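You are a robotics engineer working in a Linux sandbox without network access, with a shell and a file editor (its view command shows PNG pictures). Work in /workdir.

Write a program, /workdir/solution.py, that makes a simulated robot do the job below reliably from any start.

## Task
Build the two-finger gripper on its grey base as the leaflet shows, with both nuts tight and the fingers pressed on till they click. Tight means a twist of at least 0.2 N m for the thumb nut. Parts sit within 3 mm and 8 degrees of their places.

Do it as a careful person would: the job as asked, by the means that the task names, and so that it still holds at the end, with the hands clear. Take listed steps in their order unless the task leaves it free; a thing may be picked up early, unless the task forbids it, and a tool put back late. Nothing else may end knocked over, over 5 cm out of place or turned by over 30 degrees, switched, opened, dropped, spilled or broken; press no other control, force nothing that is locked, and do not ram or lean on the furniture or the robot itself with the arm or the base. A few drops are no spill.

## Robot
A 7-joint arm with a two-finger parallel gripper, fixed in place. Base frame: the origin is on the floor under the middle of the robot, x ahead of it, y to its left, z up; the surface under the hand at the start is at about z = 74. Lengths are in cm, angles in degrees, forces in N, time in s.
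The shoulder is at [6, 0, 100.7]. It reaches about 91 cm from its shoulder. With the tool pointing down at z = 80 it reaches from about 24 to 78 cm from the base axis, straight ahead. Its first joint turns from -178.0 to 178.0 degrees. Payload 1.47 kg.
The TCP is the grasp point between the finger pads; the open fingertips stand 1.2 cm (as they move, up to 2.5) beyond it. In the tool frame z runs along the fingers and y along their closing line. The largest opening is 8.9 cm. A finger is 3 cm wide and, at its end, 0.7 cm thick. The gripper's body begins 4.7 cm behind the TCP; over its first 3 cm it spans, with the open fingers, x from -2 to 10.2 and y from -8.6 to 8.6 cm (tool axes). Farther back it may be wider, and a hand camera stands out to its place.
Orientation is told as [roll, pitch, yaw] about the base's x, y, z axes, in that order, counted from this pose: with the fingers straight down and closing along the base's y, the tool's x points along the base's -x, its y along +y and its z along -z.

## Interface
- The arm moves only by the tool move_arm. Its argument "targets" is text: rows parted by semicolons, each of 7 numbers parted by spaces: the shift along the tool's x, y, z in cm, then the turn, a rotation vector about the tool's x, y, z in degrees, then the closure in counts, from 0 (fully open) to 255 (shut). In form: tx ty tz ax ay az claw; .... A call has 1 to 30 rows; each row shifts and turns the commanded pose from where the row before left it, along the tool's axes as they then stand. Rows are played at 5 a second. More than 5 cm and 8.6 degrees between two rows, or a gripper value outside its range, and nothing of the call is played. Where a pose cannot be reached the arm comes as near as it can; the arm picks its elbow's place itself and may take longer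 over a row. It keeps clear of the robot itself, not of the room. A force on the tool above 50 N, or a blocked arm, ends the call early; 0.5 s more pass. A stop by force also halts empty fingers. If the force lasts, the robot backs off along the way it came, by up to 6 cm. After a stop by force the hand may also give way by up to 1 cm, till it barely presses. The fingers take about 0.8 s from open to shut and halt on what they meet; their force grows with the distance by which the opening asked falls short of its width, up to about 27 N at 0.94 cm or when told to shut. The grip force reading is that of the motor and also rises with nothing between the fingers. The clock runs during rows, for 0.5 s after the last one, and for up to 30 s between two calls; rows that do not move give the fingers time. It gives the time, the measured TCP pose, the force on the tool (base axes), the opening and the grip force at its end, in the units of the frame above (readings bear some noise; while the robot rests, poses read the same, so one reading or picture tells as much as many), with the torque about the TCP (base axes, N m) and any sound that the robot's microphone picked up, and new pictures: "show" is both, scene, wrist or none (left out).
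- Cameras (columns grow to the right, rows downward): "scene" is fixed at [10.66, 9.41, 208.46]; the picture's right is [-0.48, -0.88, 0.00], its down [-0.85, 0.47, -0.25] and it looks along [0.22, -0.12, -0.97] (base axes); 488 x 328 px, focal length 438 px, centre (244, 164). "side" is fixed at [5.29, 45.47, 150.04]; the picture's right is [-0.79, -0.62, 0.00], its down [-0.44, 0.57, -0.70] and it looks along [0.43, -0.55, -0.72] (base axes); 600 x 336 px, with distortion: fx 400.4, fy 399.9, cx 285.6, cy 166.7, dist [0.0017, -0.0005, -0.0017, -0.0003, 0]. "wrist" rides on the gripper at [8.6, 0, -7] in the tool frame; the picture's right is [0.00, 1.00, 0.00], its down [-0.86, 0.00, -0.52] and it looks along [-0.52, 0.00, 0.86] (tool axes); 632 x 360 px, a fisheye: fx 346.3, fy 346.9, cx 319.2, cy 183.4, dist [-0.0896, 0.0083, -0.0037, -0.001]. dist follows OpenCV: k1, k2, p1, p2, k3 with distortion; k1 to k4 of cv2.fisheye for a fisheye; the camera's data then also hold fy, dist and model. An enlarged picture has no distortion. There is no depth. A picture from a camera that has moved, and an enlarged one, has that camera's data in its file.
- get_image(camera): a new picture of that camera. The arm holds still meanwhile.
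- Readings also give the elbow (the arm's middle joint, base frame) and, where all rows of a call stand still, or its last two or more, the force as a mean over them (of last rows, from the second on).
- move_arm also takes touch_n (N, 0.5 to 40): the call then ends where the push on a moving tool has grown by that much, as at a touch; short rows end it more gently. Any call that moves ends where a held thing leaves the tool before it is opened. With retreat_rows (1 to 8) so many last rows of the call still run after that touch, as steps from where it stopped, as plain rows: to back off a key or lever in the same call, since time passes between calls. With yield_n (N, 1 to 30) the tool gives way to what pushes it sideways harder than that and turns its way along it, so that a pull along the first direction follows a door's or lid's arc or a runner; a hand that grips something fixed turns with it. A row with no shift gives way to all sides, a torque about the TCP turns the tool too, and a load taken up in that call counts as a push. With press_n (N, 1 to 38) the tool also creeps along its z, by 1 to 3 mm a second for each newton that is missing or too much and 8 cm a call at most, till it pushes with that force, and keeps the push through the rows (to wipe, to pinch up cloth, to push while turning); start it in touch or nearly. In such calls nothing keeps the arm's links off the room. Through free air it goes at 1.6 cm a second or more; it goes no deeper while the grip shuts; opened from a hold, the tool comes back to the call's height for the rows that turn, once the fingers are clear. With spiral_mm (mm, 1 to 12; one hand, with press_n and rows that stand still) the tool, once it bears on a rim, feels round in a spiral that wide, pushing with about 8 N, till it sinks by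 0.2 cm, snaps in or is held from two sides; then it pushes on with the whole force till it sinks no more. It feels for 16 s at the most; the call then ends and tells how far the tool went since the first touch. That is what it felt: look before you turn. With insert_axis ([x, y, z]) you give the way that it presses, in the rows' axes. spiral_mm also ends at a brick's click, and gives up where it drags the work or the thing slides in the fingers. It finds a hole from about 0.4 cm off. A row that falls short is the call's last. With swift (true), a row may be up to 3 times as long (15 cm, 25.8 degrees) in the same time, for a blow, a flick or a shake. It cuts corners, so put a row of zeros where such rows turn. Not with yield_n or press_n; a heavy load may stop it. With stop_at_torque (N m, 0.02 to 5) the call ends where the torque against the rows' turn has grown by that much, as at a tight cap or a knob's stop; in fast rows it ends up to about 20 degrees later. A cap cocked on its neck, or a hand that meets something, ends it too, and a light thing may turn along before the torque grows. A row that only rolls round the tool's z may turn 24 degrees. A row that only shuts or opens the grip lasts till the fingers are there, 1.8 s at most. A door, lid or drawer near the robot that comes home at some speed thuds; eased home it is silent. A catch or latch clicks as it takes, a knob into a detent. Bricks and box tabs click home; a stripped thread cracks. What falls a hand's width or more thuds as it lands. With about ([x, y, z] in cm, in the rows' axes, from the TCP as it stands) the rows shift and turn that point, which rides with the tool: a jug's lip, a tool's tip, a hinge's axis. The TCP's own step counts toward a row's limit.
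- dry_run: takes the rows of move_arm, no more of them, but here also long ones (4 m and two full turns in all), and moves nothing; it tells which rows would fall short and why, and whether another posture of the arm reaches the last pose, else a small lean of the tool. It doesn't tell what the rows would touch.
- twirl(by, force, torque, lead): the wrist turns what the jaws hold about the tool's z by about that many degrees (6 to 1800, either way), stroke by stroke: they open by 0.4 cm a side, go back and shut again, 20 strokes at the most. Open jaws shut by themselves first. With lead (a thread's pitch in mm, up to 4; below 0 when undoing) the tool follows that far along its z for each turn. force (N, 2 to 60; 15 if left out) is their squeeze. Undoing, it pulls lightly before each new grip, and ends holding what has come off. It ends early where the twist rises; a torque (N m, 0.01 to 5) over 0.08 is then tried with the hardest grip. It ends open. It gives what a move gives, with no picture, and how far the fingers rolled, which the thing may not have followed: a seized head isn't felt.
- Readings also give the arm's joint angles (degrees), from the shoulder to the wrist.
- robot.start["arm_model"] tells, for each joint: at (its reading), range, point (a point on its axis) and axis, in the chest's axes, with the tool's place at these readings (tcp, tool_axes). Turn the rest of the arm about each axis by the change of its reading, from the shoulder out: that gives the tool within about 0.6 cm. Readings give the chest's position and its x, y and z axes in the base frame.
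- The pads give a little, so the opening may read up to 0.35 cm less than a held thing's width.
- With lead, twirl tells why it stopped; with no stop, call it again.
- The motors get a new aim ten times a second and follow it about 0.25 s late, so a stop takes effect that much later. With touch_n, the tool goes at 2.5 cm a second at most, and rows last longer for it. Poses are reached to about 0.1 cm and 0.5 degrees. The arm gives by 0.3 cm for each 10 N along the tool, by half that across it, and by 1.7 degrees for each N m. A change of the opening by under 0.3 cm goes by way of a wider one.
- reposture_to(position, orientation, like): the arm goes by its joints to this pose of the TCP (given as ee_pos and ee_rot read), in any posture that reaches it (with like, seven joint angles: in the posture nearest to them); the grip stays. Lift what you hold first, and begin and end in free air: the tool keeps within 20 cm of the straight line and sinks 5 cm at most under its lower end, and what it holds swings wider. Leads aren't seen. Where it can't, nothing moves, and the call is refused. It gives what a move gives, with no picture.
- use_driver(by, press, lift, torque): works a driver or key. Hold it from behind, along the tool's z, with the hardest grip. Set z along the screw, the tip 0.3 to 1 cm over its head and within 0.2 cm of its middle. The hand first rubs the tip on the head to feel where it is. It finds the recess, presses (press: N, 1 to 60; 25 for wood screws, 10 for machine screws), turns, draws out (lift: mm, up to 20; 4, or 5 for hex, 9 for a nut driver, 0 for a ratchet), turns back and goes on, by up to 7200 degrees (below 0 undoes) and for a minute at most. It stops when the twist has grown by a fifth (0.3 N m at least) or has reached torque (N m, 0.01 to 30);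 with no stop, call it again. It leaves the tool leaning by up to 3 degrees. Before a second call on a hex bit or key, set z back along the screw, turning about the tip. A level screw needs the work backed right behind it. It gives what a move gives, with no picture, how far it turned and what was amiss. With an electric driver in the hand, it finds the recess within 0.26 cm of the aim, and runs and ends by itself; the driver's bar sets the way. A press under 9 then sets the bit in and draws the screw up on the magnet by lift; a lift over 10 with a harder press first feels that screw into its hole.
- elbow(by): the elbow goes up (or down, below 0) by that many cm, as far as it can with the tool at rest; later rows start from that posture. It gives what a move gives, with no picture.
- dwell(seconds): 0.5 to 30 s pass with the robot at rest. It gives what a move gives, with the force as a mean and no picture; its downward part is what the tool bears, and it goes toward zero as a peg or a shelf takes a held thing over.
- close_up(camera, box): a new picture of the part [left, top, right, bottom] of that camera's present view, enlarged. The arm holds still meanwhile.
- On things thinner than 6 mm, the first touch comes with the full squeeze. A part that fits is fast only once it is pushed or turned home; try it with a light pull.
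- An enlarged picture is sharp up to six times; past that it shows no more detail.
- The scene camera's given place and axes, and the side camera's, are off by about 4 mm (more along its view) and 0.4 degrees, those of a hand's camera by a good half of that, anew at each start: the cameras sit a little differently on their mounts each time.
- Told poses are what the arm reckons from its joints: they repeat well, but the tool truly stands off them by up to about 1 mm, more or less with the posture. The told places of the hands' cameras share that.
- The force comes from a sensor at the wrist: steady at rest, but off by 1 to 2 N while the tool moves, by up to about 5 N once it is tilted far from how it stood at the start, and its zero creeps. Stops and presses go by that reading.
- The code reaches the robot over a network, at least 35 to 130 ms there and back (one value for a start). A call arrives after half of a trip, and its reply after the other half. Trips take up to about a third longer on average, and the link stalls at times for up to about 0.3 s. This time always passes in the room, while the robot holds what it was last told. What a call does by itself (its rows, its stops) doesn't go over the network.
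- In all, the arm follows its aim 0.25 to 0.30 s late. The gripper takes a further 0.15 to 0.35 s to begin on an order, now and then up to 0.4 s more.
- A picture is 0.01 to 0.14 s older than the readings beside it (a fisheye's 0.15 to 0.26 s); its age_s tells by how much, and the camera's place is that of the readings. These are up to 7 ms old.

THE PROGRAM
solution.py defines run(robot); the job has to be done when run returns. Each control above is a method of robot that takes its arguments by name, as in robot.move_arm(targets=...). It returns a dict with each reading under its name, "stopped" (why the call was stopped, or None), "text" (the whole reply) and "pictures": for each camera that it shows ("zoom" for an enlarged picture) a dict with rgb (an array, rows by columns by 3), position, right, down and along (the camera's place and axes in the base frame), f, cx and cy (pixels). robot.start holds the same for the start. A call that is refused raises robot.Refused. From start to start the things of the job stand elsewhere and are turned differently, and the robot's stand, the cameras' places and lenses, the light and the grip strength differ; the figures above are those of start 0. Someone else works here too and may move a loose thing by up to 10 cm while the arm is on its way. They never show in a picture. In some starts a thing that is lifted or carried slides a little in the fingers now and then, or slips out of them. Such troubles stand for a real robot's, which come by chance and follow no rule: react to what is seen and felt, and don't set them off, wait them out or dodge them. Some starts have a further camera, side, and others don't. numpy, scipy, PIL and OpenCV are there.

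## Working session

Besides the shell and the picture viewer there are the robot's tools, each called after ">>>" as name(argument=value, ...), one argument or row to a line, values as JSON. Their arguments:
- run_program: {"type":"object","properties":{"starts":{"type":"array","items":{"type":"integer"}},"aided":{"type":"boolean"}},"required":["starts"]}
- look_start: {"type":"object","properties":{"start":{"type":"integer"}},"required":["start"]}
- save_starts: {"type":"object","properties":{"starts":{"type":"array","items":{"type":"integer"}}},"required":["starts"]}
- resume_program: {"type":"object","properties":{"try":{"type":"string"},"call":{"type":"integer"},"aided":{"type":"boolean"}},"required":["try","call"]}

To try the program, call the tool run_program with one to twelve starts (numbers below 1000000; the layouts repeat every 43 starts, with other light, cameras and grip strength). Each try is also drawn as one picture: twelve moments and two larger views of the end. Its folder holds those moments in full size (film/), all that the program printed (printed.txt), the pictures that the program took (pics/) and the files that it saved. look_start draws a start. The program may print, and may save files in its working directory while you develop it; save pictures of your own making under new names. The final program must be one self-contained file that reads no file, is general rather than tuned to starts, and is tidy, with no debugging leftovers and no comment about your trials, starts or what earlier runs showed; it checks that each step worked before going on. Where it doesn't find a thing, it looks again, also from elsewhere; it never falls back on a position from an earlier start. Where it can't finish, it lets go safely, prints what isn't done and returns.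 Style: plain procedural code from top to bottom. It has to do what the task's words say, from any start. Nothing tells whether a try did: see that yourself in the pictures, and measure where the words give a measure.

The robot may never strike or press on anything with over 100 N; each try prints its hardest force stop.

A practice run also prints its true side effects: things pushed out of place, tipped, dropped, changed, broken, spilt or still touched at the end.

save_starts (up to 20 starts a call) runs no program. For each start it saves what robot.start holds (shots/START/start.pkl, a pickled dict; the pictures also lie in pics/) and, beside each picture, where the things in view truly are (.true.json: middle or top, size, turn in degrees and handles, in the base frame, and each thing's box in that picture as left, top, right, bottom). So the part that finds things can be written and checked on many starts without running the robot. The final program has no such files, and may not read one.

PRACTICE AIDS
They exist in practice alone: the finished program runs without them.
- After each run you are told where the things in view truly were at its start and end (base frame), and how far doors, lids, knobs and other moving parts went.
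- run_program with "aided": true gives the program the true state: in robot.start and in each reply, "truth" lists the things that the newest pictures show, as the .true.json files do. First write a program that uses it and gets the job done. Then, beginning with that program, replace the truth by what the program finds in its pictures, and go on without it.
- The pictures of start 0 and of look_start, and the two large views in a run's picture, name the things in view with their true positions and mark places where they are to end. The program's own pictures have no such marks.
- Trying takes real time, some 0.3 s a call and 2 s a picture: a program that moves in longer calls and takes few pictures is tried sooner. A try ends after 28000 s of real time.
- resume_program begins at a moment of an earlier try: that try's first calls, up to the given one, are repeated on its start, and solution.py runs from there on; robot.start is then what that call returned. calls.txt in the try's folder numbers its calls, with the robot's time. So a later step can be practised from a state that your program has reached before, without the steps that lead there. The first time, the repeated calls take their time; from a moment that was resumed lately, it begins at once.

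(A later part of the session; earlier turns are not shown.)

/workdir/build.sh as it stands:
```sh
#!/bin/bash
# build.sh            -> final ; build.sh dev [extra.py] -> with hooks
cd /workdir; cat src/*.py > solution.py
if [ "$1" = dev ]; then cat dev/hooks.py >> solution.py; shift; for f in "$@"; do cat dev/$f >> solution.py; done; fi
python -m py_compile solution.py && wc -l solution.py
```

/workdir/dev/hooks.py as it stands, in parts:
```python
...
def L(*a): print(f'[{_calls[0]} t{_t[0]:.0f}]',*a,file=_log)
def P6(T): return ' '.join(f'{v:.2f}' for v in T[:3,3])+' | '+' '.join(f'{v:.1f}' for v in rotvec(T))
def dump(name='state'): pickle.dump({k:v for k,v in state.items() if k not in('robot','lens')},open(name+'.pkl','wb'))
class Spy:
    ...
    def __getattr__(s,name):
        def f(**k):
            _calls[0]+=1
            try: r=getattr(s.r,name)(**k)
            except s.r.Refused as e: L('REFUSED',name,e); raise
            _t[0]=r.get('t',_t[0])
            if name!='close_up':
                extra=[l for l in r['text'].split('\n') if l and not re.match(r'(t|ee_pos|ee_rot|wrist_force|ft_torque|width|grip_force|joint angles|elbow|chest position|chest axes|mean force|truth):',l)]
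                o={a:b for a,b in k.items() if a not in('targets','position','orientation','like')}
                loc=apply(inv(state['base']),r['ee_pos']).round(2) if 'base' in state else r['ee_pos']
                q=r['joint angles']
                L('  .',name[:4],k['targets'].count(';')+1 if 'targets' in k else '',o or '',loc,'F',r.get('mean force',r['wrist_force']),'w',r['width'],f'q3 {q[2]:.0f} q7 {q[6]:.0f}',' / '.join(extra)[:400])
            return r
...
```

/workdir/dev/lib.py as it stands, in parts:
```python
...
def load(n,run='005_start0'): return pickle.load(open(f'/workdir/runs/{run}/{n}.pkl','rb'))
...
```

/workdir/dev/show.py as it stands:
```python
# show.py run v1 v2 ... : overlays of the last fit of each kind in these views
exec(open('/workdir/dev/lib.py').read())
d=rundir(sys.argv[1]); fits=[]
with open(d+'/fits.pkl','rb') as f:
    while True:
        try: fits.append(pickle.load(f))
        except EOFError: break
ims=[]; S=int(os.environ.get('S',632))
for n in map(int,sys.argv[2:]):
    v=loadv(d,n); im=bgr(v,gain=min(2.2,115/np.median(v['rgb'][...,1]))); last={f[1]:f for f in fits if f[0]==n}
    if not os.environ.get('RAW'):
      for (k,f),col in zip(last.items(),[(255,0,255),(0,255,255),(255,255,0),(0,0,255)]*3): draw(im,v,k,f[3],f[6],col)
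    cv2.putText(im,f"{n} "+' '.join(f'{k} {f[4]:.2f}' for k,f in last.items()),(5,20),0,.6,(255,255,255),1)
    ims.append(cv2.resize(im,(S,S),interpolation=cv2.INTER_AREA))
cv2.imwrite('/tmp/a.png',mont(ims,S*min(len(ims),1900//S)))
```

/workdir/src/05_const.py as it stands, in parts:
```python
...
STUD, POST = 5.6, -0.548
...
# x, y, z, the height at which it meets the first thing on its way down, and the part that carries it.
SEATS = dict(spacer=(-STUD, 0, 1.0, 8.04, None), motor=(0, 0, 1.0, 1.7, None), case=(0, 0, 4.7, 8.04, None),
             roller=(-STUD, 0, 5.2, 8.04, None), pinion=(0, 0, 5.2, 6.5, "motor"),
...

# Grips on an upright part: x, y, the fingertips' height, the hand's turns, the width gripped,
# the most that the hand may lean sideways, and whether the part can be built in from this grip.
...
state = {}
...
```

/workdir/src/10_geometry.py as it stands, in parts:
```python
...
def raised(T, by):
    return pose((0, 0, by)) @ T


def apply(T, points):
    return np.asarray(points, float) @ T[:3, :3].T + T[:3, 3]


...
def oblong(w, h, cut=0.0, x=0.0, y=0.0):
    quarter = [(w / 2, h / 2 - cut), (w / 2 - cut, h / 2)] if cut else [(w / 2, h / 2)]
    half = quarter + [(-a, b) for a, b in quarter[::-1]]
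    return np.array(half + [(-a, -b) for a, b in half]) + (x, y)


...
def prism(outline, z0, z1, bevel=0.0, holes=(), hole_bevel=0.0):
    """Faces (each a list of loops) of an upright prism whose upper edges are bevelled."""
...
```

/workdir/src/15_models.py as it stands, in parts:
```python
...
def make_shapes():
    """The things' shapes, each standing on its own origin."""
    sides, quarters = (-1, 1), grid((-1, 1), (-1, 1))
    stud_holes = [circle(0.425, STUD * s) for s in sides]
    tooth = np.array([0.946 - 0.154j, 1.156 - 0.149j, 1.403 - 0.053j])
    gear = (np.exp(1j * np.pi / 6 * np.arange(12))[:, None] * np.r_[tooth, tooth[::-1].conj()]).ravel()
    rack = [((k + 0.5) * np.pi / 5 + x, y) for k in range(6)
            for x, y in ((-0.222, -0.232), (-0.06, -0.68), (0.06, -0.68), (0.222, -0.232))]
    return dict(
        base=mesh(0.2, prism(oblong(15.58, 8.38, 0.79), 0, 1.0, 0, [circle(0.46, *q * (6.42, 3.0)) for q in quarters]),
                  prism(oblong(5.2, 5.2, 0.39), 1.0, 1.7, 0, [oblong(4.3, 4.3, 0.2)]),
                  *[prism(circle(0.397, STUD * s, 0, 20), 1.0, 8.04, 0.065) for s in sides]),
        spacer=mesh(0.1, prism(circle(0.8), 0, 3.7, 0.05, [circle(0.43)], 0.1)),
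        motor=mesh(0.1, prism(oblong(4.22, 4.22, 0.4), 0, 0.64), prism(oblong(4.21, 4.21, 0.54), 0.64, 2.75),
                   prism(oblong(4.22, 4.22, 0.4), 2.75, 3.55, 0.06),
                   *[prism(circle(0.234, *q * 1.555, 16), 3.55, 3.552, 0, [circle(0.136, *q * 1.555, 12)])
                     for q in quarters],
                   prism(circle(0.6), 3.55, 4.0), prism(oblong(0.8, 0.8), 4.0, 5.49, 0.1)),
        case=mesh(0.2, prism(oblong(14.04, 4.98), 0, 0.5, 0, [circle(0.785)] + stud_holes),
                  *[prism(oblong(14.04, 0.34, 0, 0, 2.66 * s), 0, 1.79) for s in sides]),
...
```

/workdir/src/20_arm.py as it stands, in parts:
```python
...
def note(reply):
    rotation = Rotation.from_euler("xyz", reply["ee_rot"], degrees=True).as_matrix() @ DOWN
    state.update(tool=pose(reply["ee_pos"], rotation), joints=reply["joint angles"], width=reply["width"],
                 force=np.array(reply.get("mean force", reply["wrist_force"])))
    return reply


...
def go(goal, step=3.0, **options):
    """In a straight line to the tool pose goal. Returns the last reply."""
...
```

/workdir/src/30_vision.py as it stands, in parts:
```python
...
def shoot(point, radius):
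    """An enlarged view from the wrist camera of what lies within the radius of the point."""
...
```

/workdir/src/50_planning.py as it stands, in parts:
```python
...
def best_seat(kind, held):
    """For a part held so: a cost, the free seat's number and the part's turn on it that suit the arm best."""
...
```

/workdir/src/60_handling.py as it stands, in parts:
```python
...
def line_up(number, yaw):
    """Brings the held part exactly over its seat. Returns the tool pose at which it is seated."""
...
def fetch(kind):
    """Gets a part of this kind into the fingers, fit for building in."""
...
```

```bash
cd /workdir && ls runs && ls start0/pics && ls runs/010_start3 | head -80 && cat runs/010_start3/calls.txt | tail -30 && cut -c1-220 runs/010_start9/log.txt | sed 's/The joints allow.*//' | tail -130
```

```text
002_start0
003_start0
004_start0
005_start0
006_start3
007_start3
008_start10
008_start12
008_start2
008_start6
009_start10
009_start12
009_start2
009_start3
009_start6
009_start9
010_start3
010_start9
000_scene.json
000_scene.png
000_side.json
000_side.png
000_wrist.json
000_wrist.png
calls.txt
film
film.png
fits.pkl
log.txt
pics
printed.txt
solution.py
state105.pkl
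state120.pkl
state137.pkl
state154.pkl
state173.pkl
state188.pkl
state203.pkl
state218.pkl
state57.pkl
state73.pkl
state90.pkl
v001.pkl
v002.pkl
v003.pkl
v004.pkl
v005.pkl
v006.pkl
v007.pkl
v008.pkl
v009.pkl
v010.pkl
v011.pkl
v012.pkl
v013.pkl
v014.pkl
v015.pkl
v016.pkl
v017.pkl
v018.pkl
v019.pkl
v020.pkl
v021.pkl
v022.pkl
v023.pkl
v024.pkl
v025.pkl
v026.pkl
v027.pkl
v028.pkl
v029.pkl
v030.pkl
v031.pkl
v032.pkl
v033.pkl
v034.pkl
v035.pkl
v036.pkl
v037.pkl
v038.pkl
v039.pkl
v040.pkl
v041.pkl
v042.pkl
v043.pkl
v044.pkl
v045.pkl
v046.pkl
v047.pkl
v048.pkl
v049.pkl
v050.pkl
189 337.1 s reposture_to
190 338.1 s move_arm
191 338.2 s close_up
192 342.1 s move_arm
193 344.7 s move_arm
194 346.1 s move_arm
195 348.3 s move_arm
196 350.7 s reposture_to
197 353.2 s move_arm
198 353.3 s close_up
199 354.8 s move_arm
200 359.3 s move_arm
201 360.5 s move_arm
202 361.9 s move_arm
203 362.0 s close_up
204 366.1 s reposture_to
205 367.9 s move_arm
206 367.9 s close_up
207 372.4 s move_arm
208 374.8 s move_arm
209 377.0 s move_arm
210 379.0 s move_arm
211 380.8 s reposture_to
212 382.6 s move_arm
213 382.7 s close_up
214 384.2 s move_arm
215 387.5 s move_arm
216 388.9 s move_arm
217 390.5 s move_arm
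218 390.6 s close_up
[159 t296]   . move 5  [-5.62  0.12 12.53] F [-0.12, -0.19, 0.25] w 2.84 q3 29 q7 -80 joints allow a turn about the tool's z of: [280.0, -100.0]
[160 t296]    fit base v 37 0.71 [-0.02  0.01 -0.01] [ 0.  0. -0.]
[160 t296]    fit roller v 37 0.82 [ 0.06 -0.02  0.01] [0. 0. 0.]
[160 t296] take pinion
[160 t296] plan_grasp pinion
[160 t296]    -> 8.38 -8.84 3.87 | 0.0 0.0 144.4 (1.7, (0, 0, 1.28), True) stretch 50.6
[161 t301]   . repo   [ 8.36 -8.86 12.53] F [-0.2, -0.1, -0.4] w 2.84 q3 -19 q7 102 
[162 t303]   . move 2  [ 8.39 -8.86 12.54] F [-0.08, -0.07, 0.07] w 3.04 q3 -19 q7 102 joints allow a turn about the tool's z of: [100.0, -320.0]
[163 t303]    search pinion v 38 [0.82, 0.78, 0.78, 0.05] [-0.03 -0.02 -0.04]
[163 t303] plan_grasp pinion
[163 t303]    -> 8.38 -8.87 3.83 | 0.0 0.0 144.6 (1.7, (0, 0, 1.28), True) stretch 50.5
[164 t307]   . move 9 {'touch_n': 6} [ 8.37 -8.88  5.86] F [-0.13, 0.0, 0.16] w 3.04 q3 -17 q7 101 joints allow a turn about the tool's z of: [100.0, -320.0]
[165 t310]   . move 9 {'touch_n': 5} [ 8.38 -8.85  3.82] F [-0.01, 0.12, 0.11] w 3.04 q3 -16 q7 100 joints allow a turn about the tool's z of: [100.0, -320.0]
[166 t311]   . move 2  [ 8.38 -8.85  3.83] F [-0.03, 0.1, 0.11] w 1.68 q3 -16 q7 100 joints allow a turn about the tool's z of: [100.0, -320.0]
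[166 t311] build_in
[166 t311] line_up 0 90
[167 t314]   . move 8  [ 8.44 -8.83 13.89] F [-0.04, -0.08, -0.23] w 1.68 q3 -18 q7 102 joints allow a turn about the tool's z of: [100.0, -310.0]
[168 t315]   . repo   [-0.04  0.07 13.81] F [-0.4, 0.0, -0.4] w 1.68 q3 -0 q7 83 
[169 t317]   . move 5 {'touch_n': 6} [ 0.   -0.04 10.95] F [-0.03, -0.11, -0.41] w 1.68 q3 -0 q7 83 joints allow a turn about the tool's z of: [100.0, -280.0]
[170 t317]    fit pinion v 39 0.70 [-0.09  0.06  0.01] [ 0.  -0.8  0.1]
[170 t317]    fit pinion v 39 0.70 [-0.07  0.06 -0.  ] [ 0.  -0.5  0.2]
[170 t317]    fit base v 39 0.71 [ 0.09 -0.09  0.02] [0. 0. 0.]
[170 t317]    fit motor v 39 0.78 [-0.01  0.02 -0.01] [ 0.  0. -1.]
[171 t319]   . move 4 {'touch_n': 5} [-0.03  0.06 10.61] F [-0.03, 0.01, -0.41] w 1.68 q3 -0 q7 82 joints allow a turn about the tool's z of: [100.0, -280.0]
[171 t319] insert 5
[172 t322]   . move 12 {'touch_n': 5} [-0.05  0.09  9.  ] F [-1.06, -1.04, 3.83] w 1.68 q3 -0 q7 82 joints allow a turn about the tool's z of: [110.0, -280.0] / stopped in row 12: the force on the tool changed by as much
[173 t324]   . move 2  [-0.05  0.09  9.  ] F [0.04, -0.05, 0.12] w 2.68 q3 -0 q7 82 joints allow a turn about the tool's z of: [110.0, -280.0]
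[174 t325]   . move 4  [-0.03  0.12 12.56] F [-0.14, -0.04, 0.07] w 2.68 q3 -0 q7 82 joints allow a turn about the tool's z of: [100.0, -280.0]
[175 t325]    fit base v 40 0.71 [-0.09  0.11 -0.1 ] [0. 0. 0.]
[175 t325]    fit pinion v 40 0.77 [ 0.01 -0.04  0.01] [0.  0.  0.4]
[175 t325] take slide
[175 t325] plan_grasp slide
[175 t325]    -> 10.82 -14.80 4.55 | 0.0 0.0 8.3 (0.81, (-1.1480000000000001, 0.25, 1.9), True) stretch 45.7
[176 t330]   . repo   [ 10.87 -14.84  12.57] F [0.1, 0.2, 0.3] w 2.68 q3 35 q7 -108 
[177 t331]   . move 2  [ 10.88 -14.84  12.56] F [-0.03, -0.01, 0.07] w 2.16 q3 35 q7 -108 joints allow a turn about the tool's z of: [300.0, -90.0]
[178 t331]    search slide v 41 [0.76, 0.3, 0.07, 0.05] [-0.05 -0.01  0.03]
[178 t331] plan_grasp slide
[178 t331]    -> 10.79 -14.85 4.58 | 0.0 0.0 8.4 (0.81, (-1.1480000000000001, 0.25, 1.9), True) stretch 45.7
[179 t335]   . move 8 {'touch_n': 6} [ 10.76 -14.92   6.86] F [-0.14, 0.24, 0.06] w 2.16 q3 32 q7 -105 joints allow a turn about the tool's z of: [330.0, -90.0]
[180 t338]   . move 10 {'touch_n': 5} [ 10.76 -14.87   4.54] F [-0.05, -0.03, 0.18] w 2.16 q3 30 q7 -104 joints allow a turn about the tool's z of: [330.0, -90.0]
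[181 t340]   . move 2  [ 10.77 -14.86   4.55] F [-0.02, 0.16, 0.2] w 0.8 q3 30 q7 -104 joints allow a turn about the tool's z of: [330.0, -90.0]
[181 t340] build_in
[181 t340] line_up 1 0
[182 t342]   . move 7  [ 10.77 -14.84  14.42] F [0.0, -0.08, -0.34] w 0.8 q3 36 q7 -109 joints allow a turn about the tool's z of: [300.0, -90.0]
[183 t346]   . repo   [ 2.46 -1.91 14.45] F [-0.3, 0.2, -0.7] w 0.8 q3 1 q7 81 
[184 t348]   . move 4 {'touch_n': 6} [ 2.46 -1.96 13.03] F [-0.04, 0.1, -0.66] w 0.8 q3 1 q7 81 joints allow a turn about the tool's z of: [110.0, -280.0]
[185 t348]    fit slide v 42 0.62 [ 0.1   0.08 -0.03] [-0.7 -0.2 -0.6]
[185 t348]    fit slide v 42 0.61 [ 0.1   0.06 -0.02] [-0.1 -0.2 -0.1]
[185 t348]    fit base v 42 0.60 [ 0.01 -0.04  0.13] [0. 0. 0.]
[185 t348]    fit pinion v 42 0.77 [ 0.02 -0.01 -0.01] [0.  0.  0.6]
[186 t349]   . move 3 {'touch_n': 5} [ 2.41 -1.9  12.67] F [-0.11, 0.06, -0.81] w 0.8 q3 1 q7 82 joints allow a turn about the tool's z of: [110.0, -280.0]
[186 t349] insert 5
[187 t354]   . move 20 {'touch_n': 5} [ 2.42 -1.86  9.56] F [-0.88, -0.73, 2.92] w 0.8 q3 1 q7 81 joints allow a turn about the tool's z of: [110.0, -280.0]
[188 t355]   . move 2  [ 2.41 -1.89  9.28] F [-0.44, -0.23, 1.17] w 1.84 q3 1 q7 81 joints allow a turn about the tool's z of: [110.0, -280.0]
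[189 t357]   . move 4  [ 2.41 -1.87 12.96] F [-0.19, -0.05, 0.17] w 1.84 q3 1 q7 81 joints allow a turn about the tool's z of: [110.0, -280.0]
[190 t357]    fit base v 43 0.55 [0.04 0.   0.02] [ 0.   0.  -0.1]
[190 t357]    fit slide v 43 0.82 [ 0.1  -0.11 -0.01] [0.  0.  0.1]
[190 t357] take slide
[190 t357] plan_grasp slide
[190 t357]    -> 15.63 -10.53 4.40 | -0.0 -0.0 -169.7 (0.81, (-1.1480000000000001, 0.25, 1.9), True) stretch 51.5
[191 t358]   . repo   [ 15.67 -10.6   12.93] F [-0.3, -0.2, 0.3] w 1.84 q3 -14 q7 50 
[192 t360]   . move 2  [ 15.62 -10.5   12.9 ] F [0.01, 0.12, 0.2] w 2.12 q3 -14 q7 51 joints allow a turn about the tool's z of: [150.0, -260.0]
[193 t360]    search slide v 44 [0.74, 0.25, 0.08, 0.07] [-0.   -0.01  0.04]
[193 t360] plan_grasp slide
[193 t360]    -> 15.64 -10.53 4.43 | -0.0 -0.0 -169.7 (0.81, (-1.1480000000000001, 0.25, 1.9), True) stretch 51.5
[194 t364]   . move 9 {'touch_n': 6} [ 15.62 -10.57   6.76] F [-0.09, 0.2, 0.07] w 2.12 q3 -13 q7 50 joints allow a turn about the tool's z of: [150.0, -260.0]
[195 t366]   . move 10 {'touch_n': 5} [ 15.62 -10.52   4.47] F [-0.22, 0.09, 0.17] w 2.12 q3 -13 q7 49 joints allow a turn about the tool's z of: [150.0, -260.0]
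[196 t368]   . move 2  [ 15.62 -10.5    4.47] F [-0.16, 0.16, 0.17] w 0.8 q3 -13 q7 49 joints allow a turn about the tool's z of: [150.0, -260.0]
[196 t368] build_in
[196 t368] line_up 0 0
[197 t370]   . move 8  [ 15.64 -10.51  14.91] F [-0.31, 0.03, -0.71] w 0.8 q3 -14 q7 51 joints allow a turn about the tool's z of: [150.0, -240.0]
[198 t371]   . repo   [-2.39  1.93 14.75] F [-0.4, 0.0, -0.8] w 0.8 q3 -2 q7 84 
[199 t373]   . move 4 {'touch_n': 6} [-2.42  1.94 13.08] F [0.01, 0.2, -0.69] w 0.8 q3 -2 q7 84 joints allow a turn about the tool's z of: [100.0, -280.0]
[200 t373]    fit slide v 45 0.76 [ 0.02  0.08 -0.01] [-0.2  0.  -0.6]
[200 t373]    fit slide v 45 0.76 [ 0.02  0.07 -0.01] [-0.1  0.  -0.6]
[200 t373]    fit base v 45 0.68 [ 0.02 -0.07 -0.01] [0.  0.  0.1]
[200 t373]    fit pinion v 45 0.74 [-0.02  0.02 -0.  ] [0.  0.  1.5]
[201 t375]   . move 4 {'touch_n': 5} [-2.47  1.99 12.76] F [-0.07, 0.22, -0.79] w 0.8 q3 -2 q7 84 joints allow a turn about the tool's z of: [100.0, -280.0]
[201 t375] insert 5
[202 t380]   . move 20 {'touch_n': 5} [-2.49  2.02  9.62] F [-0.94, -0.5, 3.01] w 0.8 q3 -2 q7 84 joints allow a turn about the tool's z of: [100.0, -280.0]
[203 t381]   . move 2  [-2.49  2.04  9.31] F [-0.38, -0.07, 1.16] w 1.84 q3 -2 q7 84 joints allow a turn about the tool's z of: [100.0, -280.0]
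[204 t382]   . move 4  [-2.5   2.   12.99] F [-0.34, -0.06, 0.38] w 1.84 q3 -2 q7 85 joints allow a turn about the tool's z of: [100.0, -280.0]
[205 t382]    fit base v 46 0.69 [-0.04  0.02 -0.  ] [0.  0.  0.2]
[205 t382]    fit slide v 46 0.80 [0.03 0.05 0.  ] [ 0.   0.  -0.2]
[205 t382] take cover
[205 t382] plan_grasp cover
[205 t382]    -> 25.71 2.47 3.39 | -33.1 -1.8 168.3 (5.71, (0, 0, -0.25), False) stretch 64.1
[206 t385]   . repo   [25.34  1.98 13.43] F [0.4, -0.1, 0.4] w 1.84 q3 -20 q7 78 
[207 t387]   . move 2  [25.46  2.   13.41] F [0.31, -0.06, 0.23] w 7.08 q3 -20 q7 78 joints allow a turn about the tool's z of: [100.0, -260.0]
[208 t387]    search cover v 47 [0.84, 0.1, 0.08] [ 0.   -0.01 -0.06]
[208 t387] plan_grasp cover
[208 t387]    -> 25.72 2.46 3.33 | -33.1 -1.8 168.3 (5.71, (0, 0, -0.25), False) stretch 64.1
[209 t392]   . move 10 {'touch_n': 6} [25.67  2.44  5.54] F [0.23, -0.19, 0.48] w 7.08 q3 -19 q7 80 joints allow a turn about the tool's z of: [100.0, -260.0]
[210 t394]   . move 10 {'touch_n': 5} [25.73  2.43  3.39] F [0.13, -0.12, 0.21] w 7.08 q3 -19 q7 81 joints allow a turn about the tool's z of: [100.0, -270.0]
[211 t397]   . move 2  [25.73  2.44  3.43] F [-0.04, -0.25, 0.43] w 5.72 q3 -19 q7 81 joints allow a turn about the tool's z of: [100.0, -270.0]
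[211 t397] put_down
[212 t399]   . move 8  [25.38  1.93 13.44] F [-0.09, -0.35, -0.33] w 5.72 q3 -19 q7 78 joints allow a turn about the tool's z of: [100.0, -260.0]
[213 t401]   . repo   [ 23.24 -11.38  13.41] F [0.4, -0.3, -0.2] w 5.72 q3 40 q7 107 
[214 t406]   . move 12 {'touch_n': 5} [ 23.32 -11.34   4.25] F [0.22, -0.21, -0.34] w 5.72 q3 35 q7 115 joints allow a turn about the tool's z of: [120.0, -290.0]
[215 t409]   . move 13 {'touch_n': 3} [ 23.3  -11.35   2.75] F [-0.1, -0.2, 0.83] w 5.72 q3 33 q7 116 joints allow a turn about the tool's z of: [60.0, -290.0]
[216 t410]   . move 2  [ 23.28 -11.36   2.66] F [0.24, -0.29, 0.92] w 6.72 q3 33 q7 116 joints allow a turn about the tool's z of: [60.0, -290.0]
[216 t410] take cover
[216 t410] plan_grasp cover
[216 t410]    -> 23.28 -11.24 2.28 | 0.0 0.0 166.9 (5.71, (0, 0, -0.25), True) stretch 54.4
[217 t413]   . move 8  [ 23.23 -11.36  13.48] F [0.1, 0.08, 0.47] w 6.72 q3 40 q7 107 joints allow a turn about the tool's z of: [70.0, -290.0]
[218 t415]   . repo   [ 23.24 -11.23  12.92] F [0.1, 0.2, 0.4] w 6.72 q3 -3 q7 72 
[219 t416]   . move 2  [ 23.32 -11.19  12.92] F [0.0, -0.07, 0.25] w 7.04 q3 -3 q7 72 joints allow a turn about the tool's z of: [120.0, -270.0]
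[220 t416]    search cover v 48 [0.76, 0.11, 0.1] [-0.08 -0.07 -0.09]
[220 t416] plan_grasp cover
[220 t416]    -> 23.27 -11.34 2.28 | 0.0 0.0 167.5 (5.71, (0, 0, -0.25), True) stretch 54.3
[221 t421]   . move 12 {'touch_n': 6} [ 23.25 -11.34   3.81] F [0.09, 0.15, 0.16] w 7.04 q3 -3 q7 71 joints allow a turn about the tool's z of: [130.0, -270.0]
[222 t423]   . move 8 {'touch_n': 5} [ 23.26 -11.33   2.27] F [-0.05, 0.06, 0.29] w 7.04 q3 -3 q7 71 joints allow a turn about the tool's z of: [130.0, -280.0]
[223 t425]   . move 2  [ 23.26 -11.33   2.3 ] F [-0.15, 0.09, 0.54] w 5.68 q3 -3 q7 71 joints allow a turn about the tool's z of: [130.0, -280.0]
[223 t425] build_in
[223 t425] line_up 0 180
[224 t428]   . move 8  [ 23.26 -11.29  12.96] F [-0.12, -0.04, -0.24] w 5.68 q3 -3 q7 71 joints allow a turn about the tool's z of: [120.0, -270.0]
[225 t429]   . repo   [-0.08  0.04 12.99] F [0.3, 0.0, -1.3] w 5.68 q3 -0 q7 83 
[226 t430]   . move 4 {'touch_n': 6} [-1.000e-02  2.000e-02  1.138e+01] F [-0.03, 0.19, -0.43] w 5.68 q3 -0 q7 83 joints allow a turn about the tool's z of: [100.0, -280.0]
[227 t430]    fit cover v 49 0.71 [-0.01  0.09 -0.04] [-0.1  0.1  0.1]
[227 t430]    fit cover v 49 0.71 [-0.01  0.09 -0.04] [-0.1  0.1  0.1]
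[227 t430]    fit base v 49 0.69 [ 0.03 -0.06 -0.07] [ 0.   0.  -0.1]
[228 t432]   . move 4 {'touch_n': 5} [ 0.05  0.14 11.02] F [0.03, 0.25, -0.3] w 5.68 q3 -0 q7 83 joints allow a turn about the tool's z of: [100.0, -280.0]
[228 t432] insert 5
[229 t434]   . move 15 {'touch_n': 5} [-0.05  0.14 10.11] F [-0.1, 0.0, -0.5] w 5.68 q3 -0 q7 83 joints allow a turn about the tool's z of: [100.0, -280.0] / stopped in row 8: the force on the tool changed by as much as 
[230 t443]   . move 2 {'press_n': 11, 'spiral_mm': 2.5} [-0.02  0.09  8.73] F [-0.98, 0.33, 6.73] w 5.72 q3 -0 q7 83 joints allow a turn about the tool's z of: [110.0, -280.0] / the tool went since the first touch: [-0.0
[231 t445]   . move 3 {'touch_n': 5} [-0.02  0.1   8.73] F [-1.27, -0.68, 3.49] w 5.72 q3 -0 q7 83 joints allow a turn about the tool's z of: [110.0, -280.0]
[232 t446]   . move 2  [-0.03  0.09  8.72] F [0.1, 0.19, 0.37] w 6.72 q3 -0 q7 83 joints allow a turn about the tool's z of: [110.0, -280.0]
[233 t448]   . move 5  [-0.07  0.03 12.89] F [-0.13, -0.11, 0.53] w 6.72 q3 -0 q7 83 joints allow a turn about the tool's z of: [100.0, -280.0]
[234 t448]    fit base v 50 0.68 [-0.01  0.11 -0.07] [0. 0. 0.]
[234 t448]    fit cover v 50 0.74 [ 0.   -0.04  0.01] [ 0.   0.  -0.2]
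```

View /workdir/start0/pics/000_scene.png

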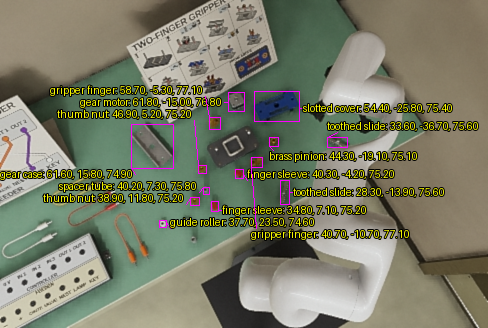

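```bash
cd /workdir && ls runs/004_start0 runs/004_start0/pics runs/003_start0/pics; ls /tmp/*.png
```

```text
runs/003_start0/pics:
000_scene.json
000_scene.png
000_side.json
000_side.png
000_wrist.json
000_wrist.png
001_wrist.json
001_wrist.png
002_wrist.json
002_wrist.png
003_wrist.json
003_wrist.png
004_zoom.json
004_zoom.png
006_zoom.json
006_zoom.png
007_zoom.json
007_zoom.png
008_zoom.json
008_zoom.png
009_zoom.json
009_zoom.png
010_zoom.json
010_zoom.png
011_zoom.json
011_zoom.png
012_zoom.json
012_zoom.png
013_zoom.json
013_zoom.png
014_zoom.json
014_zoom.png
015_zoom.json
015_zoom.png
016_zoom.json
016_zoom.png

runs/004_start0:
calls.txt
film
film.png
pics
printed.txt
solution.py
w0.pkl
w0.png
w1.pkl
w1.png
z000.pkl
z000.png
z001.pkl
z001.png
z002.pkl
z002.png
z010.pkl
z010.png
z011.pkl
z011.png
z012.pkl
z012.png
z020.pkl
z020.png
z021.pkl
z021.png
z022.pkl
z022.png
z100.pkl
z100.png
z101.pkl
z101.png
z102.pkl
z102.png
z110.pkl
z110.png
z111.pkl
z111.png
z112.pkl
z112.png
z120.pkl
z120.png
z121.pkl
z121.png
z122.pkl
z122.png

runs/004_start0/pics:
000_scene.json
000_scene.png
000_side.json
000_side.png
000_wrist.json
000_wrist.png
004_wrist.json
004_wrist.png
005_zoom.json
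005_zoom.png
006_zoom.json
006_zoom.png
007_zoom.json
007_zoom.png
008_zoom.json
008_zoom.png
009_zoom.json
009_zoom.png
010_zoom.json
010_zoom.png
011_zoom.json
011_zoom.png
012_zoom.json
012_zoom.png
013_zoom.json
013_zoom.png
015_wrist.json
015_wrist.png
016_zoom.json
016_zoom.png
017_zoom.json
017_zoom.png
018_zoom.json
018_zoom.png
019_zoom.json
019_zoom.png
020_zoom.json
020_zoom.png
021_zoom.json
021_zoom.png
023_zoom.json
023_zoom.png
024_zoom.json
024_zoom.png
025_zoom.json
025_zoom.png
/tmp/a.png
/tmp/b.png
/tmp/g2.png
/tmp/g9.png
```

```bash
cd /workdir && python - <<'E'
import cv2,numpy as np
d='runs/004_start0/'
rows=[np.hstack([cv2.resize(cv2.imread(d+f'z1{i}{j}.png'),(600,500)) for j in range(3)]) for i in range(3)]
cv2.imwrite('/tmp/a.png',np.vstack(rows))
E
```

```text
(no output)
```

View /tmp/a.png

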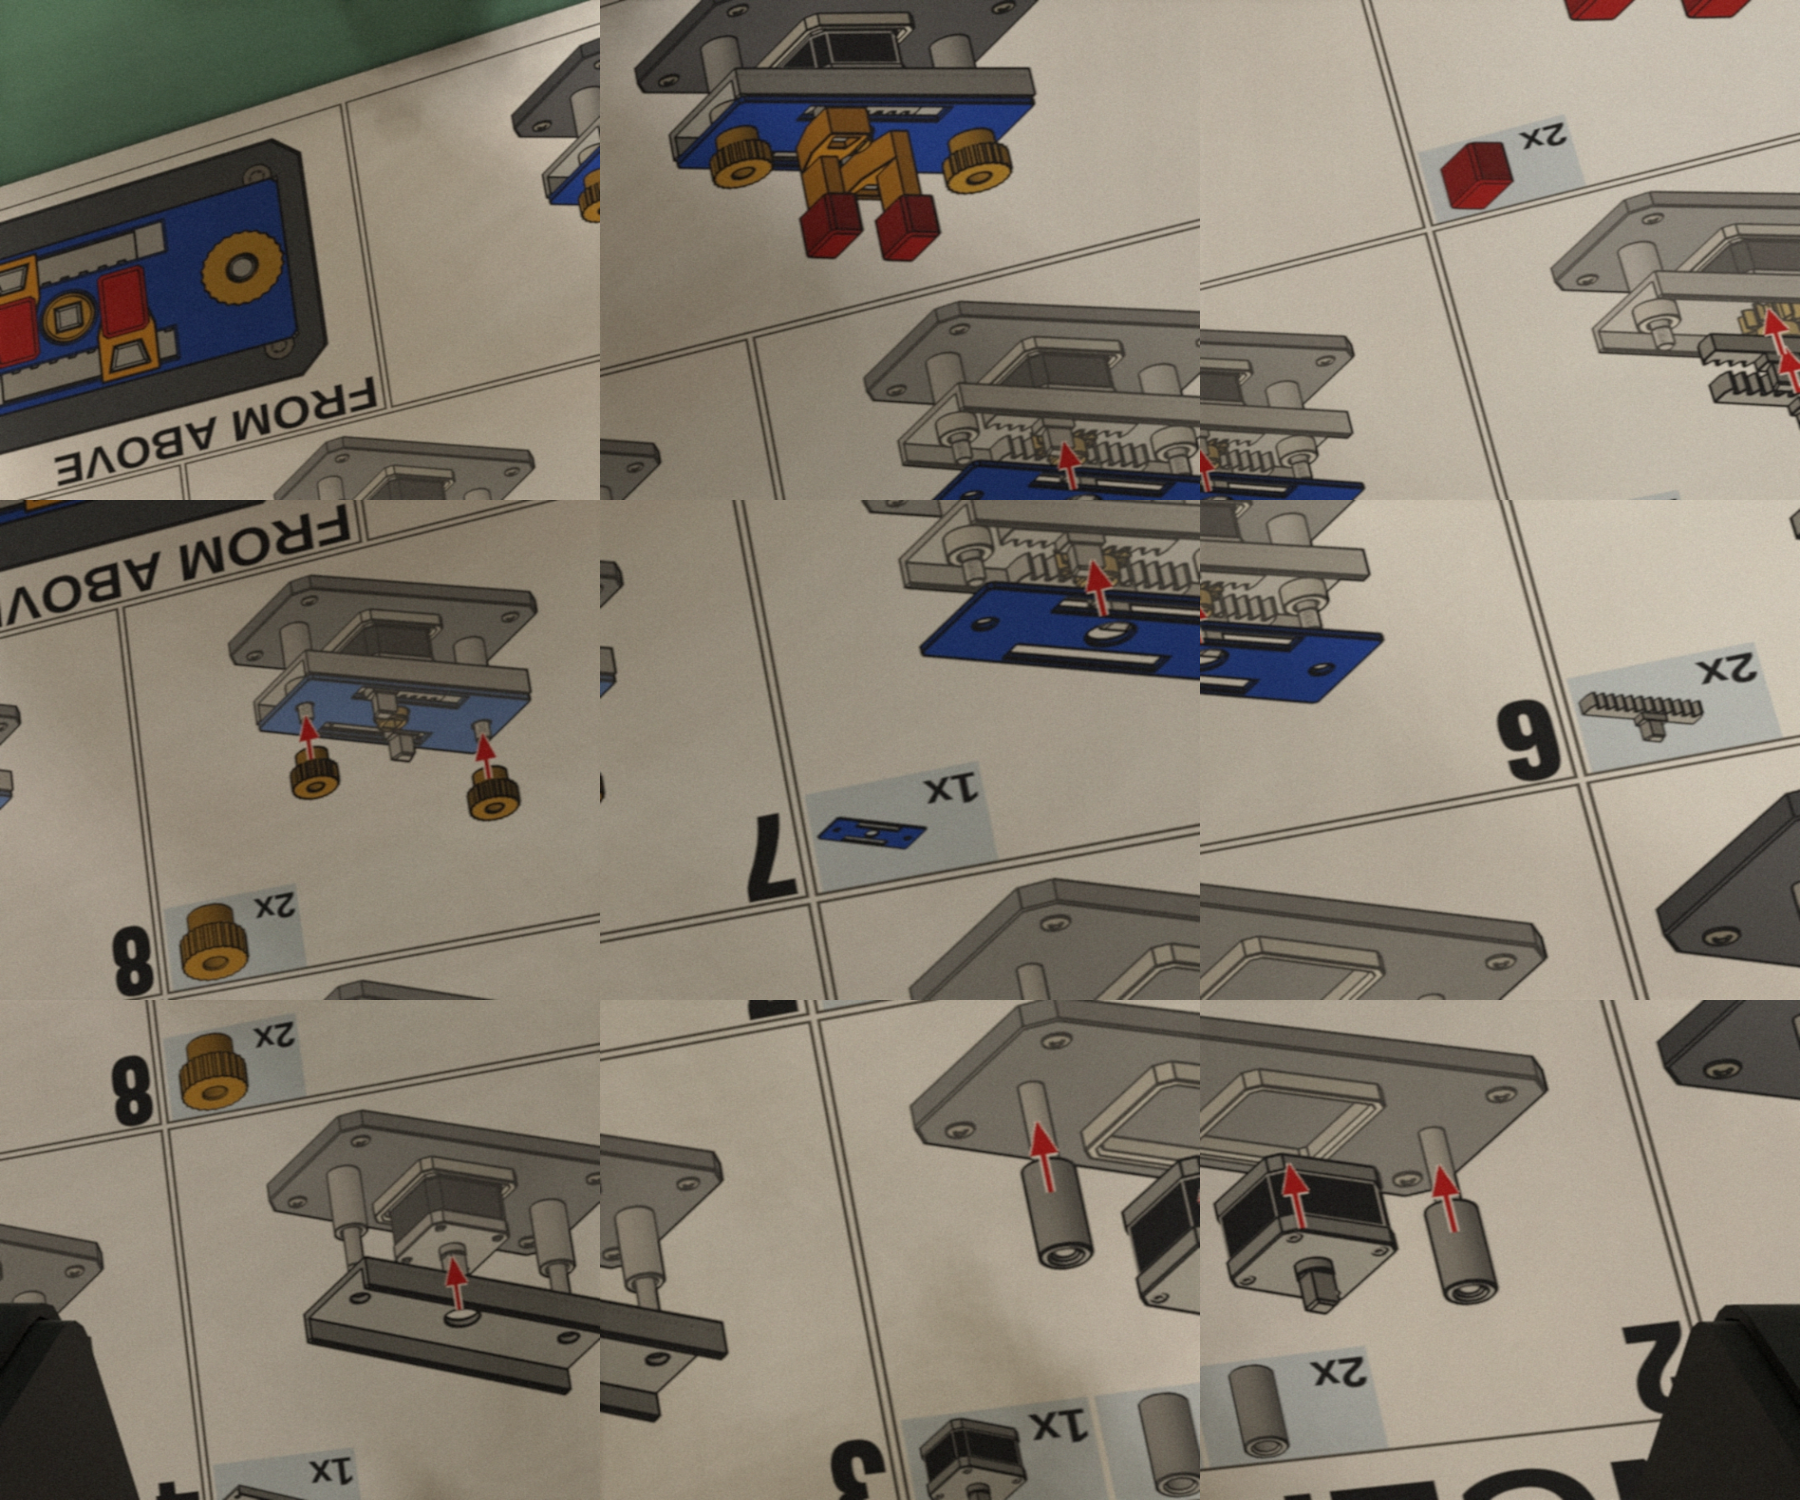

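```bash
cd /workdir && python - <<'E'
import re
p='src/05_const.py'; s=open(p).read()
a=s.index('SEATS = dict('); b=s.index('# Grips on an upright')
s=s[:a]+'''SEATS = dict(spacer=(-STUD, 0, 0.95, 8.0, None), motor=(0, 0, 0.95, 1.65, None), case=(0, 0, 4.65, 8.0, None),
             roller=(-STUD, 0, 5.15, 8.0, None), pinion=(0, 0, 5.15, 6.45, "motor"),
             slide=(-1.257, 1.68, 5.15, 8.0, "pinion"), cover=(0, 0, 6.45, 8.35, None), nut=(-STUD, 0, 6.85, 8.0, None),
             finger=(-1.257 + POST, 0.958, 6.93, 8.35, "slide"), sleeve=(-1.257 + POST, -0.007, 10.93, 13.13, "finger"))

'''+s[b:]
open(p,'w').write(s)
p='src/15_models.py'; s=open(p).read()
s=s.replace("prism(oblong(15.58, 8.38, 0.79), 0, 1.0, 0,","prism(oblong(15.58, 8.38, 0.79), 0, 0.95, 0,").replace("prism(oblong(5.2, 5.2, 0.39), 1.0, 1.7, 0,","prism(oblong(5.2, 5.2, 0.39), 0.95, 1.65, 0,").replace("0, 20), 1.0, 8.04, 0.065)","0, 20), 0.95, 8.0, 0.065)")
open(p,'w').write(s)
p='dev/hooks.py'; s=open(p).read()
s=s.replace("|mean force|truth):'","|mean force|truth|joints allow.*):'").replace("loc=apply(inv(state['base']),r['ee_pos']).round(2)","loc=' '.join(f'{v:.2f}' for v in apply(inv(state['base']),r['ee_pos']))")
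s+='''
def resume(robot,f):
    robot=Spy(robot); state.update(pickle.load(open(f,'rb'))); state['robot']=robot
    state['lens']=robot.get_image(camera='wrist')['pictures']['wrist']
    return robot
'''
s=s.replace("if name!='close_up':","if name not in('close_up','get_image'):")
open(p,'w').write(s)
E
cat dev/truth.py; cat > dev/x4.py <<'E'
def tr(robot,name):
    r=robot.get_image(camera='wrist')
    for t in r.get('truth',[]):
        if name in str(t): L('TRUTH',t)
def run(robot):
    robot=resume(robot,'/workdir/runs/010_start3/state218.pkl')
    state['base']=raised(state['base'],0.05); state['built']={k:raised(T,-0.05) for k,T in state['built'].items()}
    fetch('nut')
    _,number,yaw=best_seat(*state['held'])
    seated=line_up(number,yaw)
    L('seated',P6(inv(state['base'])@seated))
    go(raised(seated,0),step=0.15,touch_n=4)
    dump(f'state{_calls[0]}')
    tr(robot,'nut')
    for by in (360,720,1800,1800):
        r=note(robot.twirl(by=by,lead=1.25,torque=0.3))
        print(r['text'])
        tr(robot,'nut')
        shoot(state['tool'][:3,3]-(0,0,2),4)
        if 'twist' in r['text']: break
E
./build.sh dev x4.py
```

```text
import json,pickle,numpy as np
def truth(s):
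    T={}
    for c in ['scene','wrist','side']:
        try:
            for t in json.load(open(f'/workdir/shots/{s}/pics/000_{c}.true.json'))['things']:
                T[(t['name'],tuple(t['centre']))]=t
        except FileNotFoundError: pass
    return list(T.values())
def start(s): return pickle.load(open(f'/workdir/shots/{s}/start.pkl','rb'))
1124 solution.py
```

>>> resume_program(
  try="010_start3",
  call=218,
  aided=true,
)

```text
start 3: the program ran to its end; ended at 619 s after 26 calls; force stops 0; side effects: none; picture: runs/011_start3/film.png
truly, at the start (base frame, cm): gear motor middle [41.5, 10.4, 76.8], turned -71.0 degrees; gear case middle [54.1, 16.9, 74.9], turned 177.0 degrees; brass pinion middle [44.3, -33.6, 75.1], turned -140.0 degrees; slotted cover middle [57.1, -33.9, 75.4], turned -88.0 degrees; spacer tube middle [33.1, 23.4, 75.8], turned -177.0 degrees; guide roller middle [41.6, 3.5, 74.6], turned 100.0 degrees; toothed slide middle [43.6, -46.4, 75.6], turned -146.0 degrees; finger sleeve middle [39.4, -16.1, 75.2], turned -68.0 degrees; spacer tube middle [32.1, -20.5, 75.8], turned 20.0 degrees; guide roller middle [56.6, -3.5, 74.6], turned 97.0 degrees; toothed slide middle [36.7, -24.2, 75.6], turned 67.0 degrees; finger sleeve middle [41.9, -0.3, 75.2], turned -58.0 degrees; thumb nut middle [29.3, 15.9, 75.2], turned 54.0 degrees; gripper finger middle [59.3, -9.5, 77.1], turned -94.0 degrees; thumb nut middle [36.9, 17.5, 75.2], turned -67.0 degrees; gripper finger middle [34.4, -14.0, 77.1], turned 49.0 degrees
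truly, at the end (base frame, cm): gear motor middle [49.0, -12.0, 77.8], turned -179.0 degrees; gear case middle [49.0, -11.9, 79.5], turned 90.0 degrees; brass pinion middle [49.0, -12.0, 80.3], turned -177.0 degrees; slotted cover middle [49.0, -12.0, 80.6], turned -90.0 degrees; spacer tube middle [49.0, -6.4, 76.8], turned -178.0 degrees; guide roller middle [49.0, -6.4, 79.8], turned 100.0 degrees; toothed slide middle [50.8, -10.7, 80.8], turned -90.0 degrees; finger sleeve middle [39.4, -16.1, 75.2], turned -68.0 degrees; spacer tube middle [49.0, -17.6, 76.8], turned 5.0 degrees; guide roller middle [49.0, -17.5, 79.8], turned -54.0 degrees; toothed slide middle [47.3, -13.4, 80.8], turned 90.0 degrees; finger sleeve middle [41.9, -0.3, 75.2], turned -58.0 degrees; thumb nut middle [29.3, 15.9, 75.2], turned 54.0 degrees; gripper finger middle [59.3, -9.5, 77.1], turned -94.0 degrees; thumb nut middle [49.0, -17.6, 82.0], turned 99.0 degrees; gripper finger middle [34.4, -14.0, 77.1], turned 49.0 degrees
t: 441.8
ee_pos: [49.04, -17.54, 85.25]
ee_rot: [0.1, 1.1, 90.2]
wrist_force: [-0.2, 0.2, -0.2]
mean force: [-0.15, 0.14, -0.2]
ft_torque: [-0.01, -0.03, -0.01]
width: 3.89
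grip_force: 0.0
joint angles: [-13.5, 8.0, -8.4, 127.8, 0.2, 43.9, 67.8]
elbow: [14.81, -2.89, 128.99]
chest position: [0.0, 0.0, 100.68]
chest axes: [[1.0, 0.0, 0.0], [0.0, 1.0, 0.0], [0.0, 0.0, 1.0]]
fingers rolled: 360.0
strokes: 4
t: 493.4
ee_pos: [49.04, -17.58, 85.06]
ee_rot: [0.6, 1.3, 89.9]
wrist_force: [-0.2, 0.0, -0.2]
mean force: [-0.06, 0.04, -0.13]
ft_torque: [0.01, -0.02, 0.0]
width: 3.89
grip_force: 0.1
joint angles: [-8.3, 8.7, -13.6, 127.4, 0.8, 44.2, 67.8]
elbow: [15.21, -2.59, 128.91]
chest position: [0.0, 0.0, 100.68]
chest axes: [[1.0, 0.0, 0.0], [0.0, 1.0, 0.0], [0.0, 0.0, 1.0]]
fingers rolled: 720.0
strokes: 6
t: 557.7
ee_pos: [49.09, -17.56, 84.82]
ee_rot: [-0.5, 0.6, -0.8]
wrist_force: [0.0, -0.1, -0.3]
mean force: [-0.03, -0.1, -0.31]
ft_torque: [0.02, 0.01, -0.01]
width: 3.89
grip_force: 0.2
joint angles: [1.1, 9.7, -23.4, 127.1, 4.5, 44.4, 155.5]
elbow: [15.71, -1.89, 128.79]
chest position: [0.0, 0.0, 100.68]
chest axes: [[1.0, 0.0, 0.0], [0.0, 1.0, 0.0], [0.0, 0.0, 1.0]]
fingers rolled: 990.0
strokes: 7
t: 618.9
ee_pos: [49.03, -17.52, 84.72]
ee_rot: [0.7, 0.8, 82.9]
wrist_force: [0.0, -0.2, -0.3]
mean force: [-0.19, -0.09, -0.34]
ft_torque: [0.03, 0.01, 0.0]
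width: 3.93
grip_force: 0.1
joint angles: [-5.4, 9.4, -16.7, 127.2, 2.6, 44.3, 73.3]
elbow: [15.6, -2.4, 128.79]
chest position: [0.0, 0.0, 100.68]
chest axes: [[1.0, 0.0, 0.0], [0.0, 1.0, 0.0], [0.0, 0.0, 1.0]]
fingers rolled: 455.0
strokes: 7
```

```bash
cd /workdir && cut -c1-330 runs/011_start3/log.txt; cat runs/011_start3/printed.txt | tail -22; cd dev && ls ../runs/011_start3/v*.pkl && RAW=1 python show.py 011_start3 1 2 3 4 5 6
```

```text
[1 t0] take nut
[1 t0] plan_grasp nut
[1 t0]    -> -29.51 -12.13 3.49 | 0.0 0.0 -60.0 (2.55, (0, 0, 1.0), True) stretch 28.0
[2 t393]   . repo   -29.56 -12.15 12.94 F [0.0, 0.3, -0.1] w 6.73 q3 0 q7 -0 
[3 t395]   . move 2  -29.54 -12.14 12.94 F [-0.32, 0.07, -0.2] w 3.89 q3 0 q7 -0 
[4 t395]    search nut v 1 [0.67, 0.08] [ 0.05 -0.01  0.02]
[4 t395] plan_grasp nut
[4 t395]    -> -29.51 -12.08 3.51 | 0.0 0.0 -60.0 (2.55, (0, 0, 1.0), True) stretch 28.1
[5 t399]   . move 10 {'touch_n': 6} -29.49 -12.17 5.89 F [-0.18, 0.26, -0.02] w 3.89 q3 0 q7 -1 
[6 t402]   . move 11 {'touch_n': 5} -29.50 -12.12 3.50 F [-0.22, 0.07, -0.07] w 3.89 q3 0 q7 -1 
[7 t403]   . move 2  -29.50 -12.12 3.51 F [-0.21, 0.04, 0.07] w 2.61 q3 0 q7 -1 
[7 t403] line_up 1 0
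[8 t405]   . move 8  -29.47 -12.14 13.94 F [-0.32, 0.15, -0.54] w 2.61 q3 1 q7 -1 
[9 t408]   . repo   5.56 0.01 13.91 F [-0.3, 0.3, -0.8] w 2.61 q3 -3 q7 68 
[10 t409]   . move 4 {'touch_n': 6} 5.58 0.03 12.15 F [-0.22, 0.02, -0.65] w 2.61 q3 -3 q7 68 
[11 t409]    fit nut v 2 0.73 [-0.23 -0.07  0.05] [ 0.2 -0.3  0. ]
[11 t409]    fit nut v 2 0.73 [-0.21 -0.07  0.04] [ 0.1 -0.2  0. ]
[11 t409]    fit base v 2 0.58 [-0.01  0.    0.01] [ 0.  0. -0.]
[12 t411]   . move 4 {'touch_n': 5} 5.80 -0.02 11.85 F [-0.26, 0.07, -0.91] w 2.61 q3 -3 q7 68 
[12 t411] seated 5.77 -0.07 10.42 | -180.0 0.0 -0.7
[13 t413]   . move 12 {'touch_n': 4} 5.78 -0.05 11.30 F [-0.1, 0.2, -0.7] w 2.57 q3 -3 q7 68 stopped in row 7: the force on the tool changed by as much as was asked; the commanded pose now lies on the row's line, as far along as the tool got
[14 t413] TRUTH {'name': 'thumb nut', 'centre': [29.3, 15.9, 75.2], 'size': [2.6, 2.6, 2.4], 'yaw': 54.0, 'tilt': 0, 'foot_top_z': [74.0, 76.4]}
[14 t413] TRUTH {'name': 'thumb nut', 'centre': [49.0, -17.7, 83.0], 'size': [2.6, 2.6, 2.4], 'yaw': 173.0, 'tilt': 1, 'foot_top_z': [81.8, 84.2]}
[15 t442]   . twir  {'by': 360, 'lead': 1.25, 'torque': 0.3} 5.56 -0.05 11.30 F [-0.15, 0.14, -0.2] w 3.89 q3 -8 q7 68 fingers rolled: 360.0 / strokes: 4
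[16 t442] TRUTH {'name': 'thumb nut', 'centre': [29.3, 15.9, 75.2], 'size': [2.6, 2.6, 2.4], 'yaw': 54.0, 'tilt': 0, 'foot_top_z': [74.0, 76.4]}
[16 t442] TRUTH {'name': 'thumb nut', 'centre': [49.0, -17.6, 82.7], 'size': [2.6, 2.6, 2.4], 'yaw': 174.0, 'tilt': 0, 'foot_top_z': [81.5, 83.9]}
[18 t493]   . twir  {'by': 720, 'lead': 1.25, 'torque': 0.3} 5.60 -0.05 11.11 F [-0.06, 0.04, -0.13] w 3.89 q3 -14 q7 68 fingers rolled: 720.0 / strokes: 6
[19 t493] TRUTH {'name': 'thumb nut', 'centre': [29.3, 15.9, 75.2], 'size': [2.6, 2.6, 2.4], 'yaw': 54.0, 'tilt': 0, 'foot_top_z': [74.0, 76.4]}
[19 t493] TRUTH {'name': 'thumb nut', 'centre': [49.0, -17.6, 82.4], 'size': [2.6, 2.6, 2.4], 'yaw': 178.0, 'tilt': 0, 'foot_top_z': [81.2, 83.6]}
[21 t558]   . twir  {'by': 1800, 'lead': 1.25, 'torque': 0.3} 5.58 -0.00 10.87 F [-0.03, -0.1, -0.31] w 3.89 q3 -23 q7 156 fingers rolled: 990.0 / strokes: 7
[22 t558] TRUTH {'name': 'thumb nut', 'centre': [29.3, 15.9, 75.2], 'size': [2.6, 2.6, 2.4], 'yaw': 54.0, 'tilt': 0, 'foot_top_z': [74.0, 76.4]}
[22 t558] TRUTH {'name': 'thumb nut', 'centre': [49.0, -17.6, 82.1], 'size': [2.6, 2.6, 2.4], 'yaw': -92.0, 'tilt': 0, 'foot_top_z': [80.9, 83.3]}
[24 t619]   . twir  {'by': 1800, 'lead': 1.25, 'torque': 0.3} 5.54 -0.06 10.77 F [-0.19, -0.09, -0.34] w 3.93 q3 -17 q7 73 fingers rolled: 455.0 / strokes: 7
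[25 t619] TRUTH {'name': 'thumb nut', 'centre': [29.3, 15.9, 75.2], 'size': [2.6, 2.6, 2.4], 'yaw': 54.0, 'tilt': 0, 'foot_top_z': [74.0, 76.4]}
[25 t619] TRUTH {'name': 'thumb nut', 'centre': [49.0, -17.6, 82.0], 'size': [2.6, 2.6, 2.4], 'yaw': 99.0, 'tilt': 0, 'foot_top_z': [80.8, 83.2]}
width: 3.89
grip_force: 0.2
joint angles: [1.1, 9.7, -23.4, 127.1, 4.5, 44.4, 155.5]
elbow: [15.71, -1.89, 128.79]
chest position: [0.0, 0.0, 100.68]
chest axes: [[1.0, 0.0, 0.0], [0.0, 1.0, 0.0], [0.0, 0.0, 1.0]]
fingers rolled: 990.0
strokes: 7
t: 618.9
ee_pos: [49.03, -17.52, 84.72]
ee_rot: [0.7, 0.8, 82.9]
wrist_force: [0.0, -0.2, -0.3]
mean force: [-0.19, -0.09, -0.34]
ft_torque: [0.03, 0.01, 0.0]
width: 3.93
grip_force: 0.1
joint angles: [-5.4, 9.4, -16.7, 127.2, 2.6, 44.3, 73.3]
elbow: [15.6, -2.4, 128.79]
chest position: [0.0, 0.0, 100.68]
chest axes: [[1.0, 0.0, 0.0], [0.0, 1.0, 0.0], [0.0, 0.0, 1.0]]
fingers rolled: 455.0
strokes: 7
../runs/011_start3/v001.pkl
../runs/011_start3/v002.pkl
../runs/011_start3/v003.pkl
../runs/011_start3/v004.pkl
../runs/011_start3/v005.pkl
../runs/011_start3/v006.pkl
```

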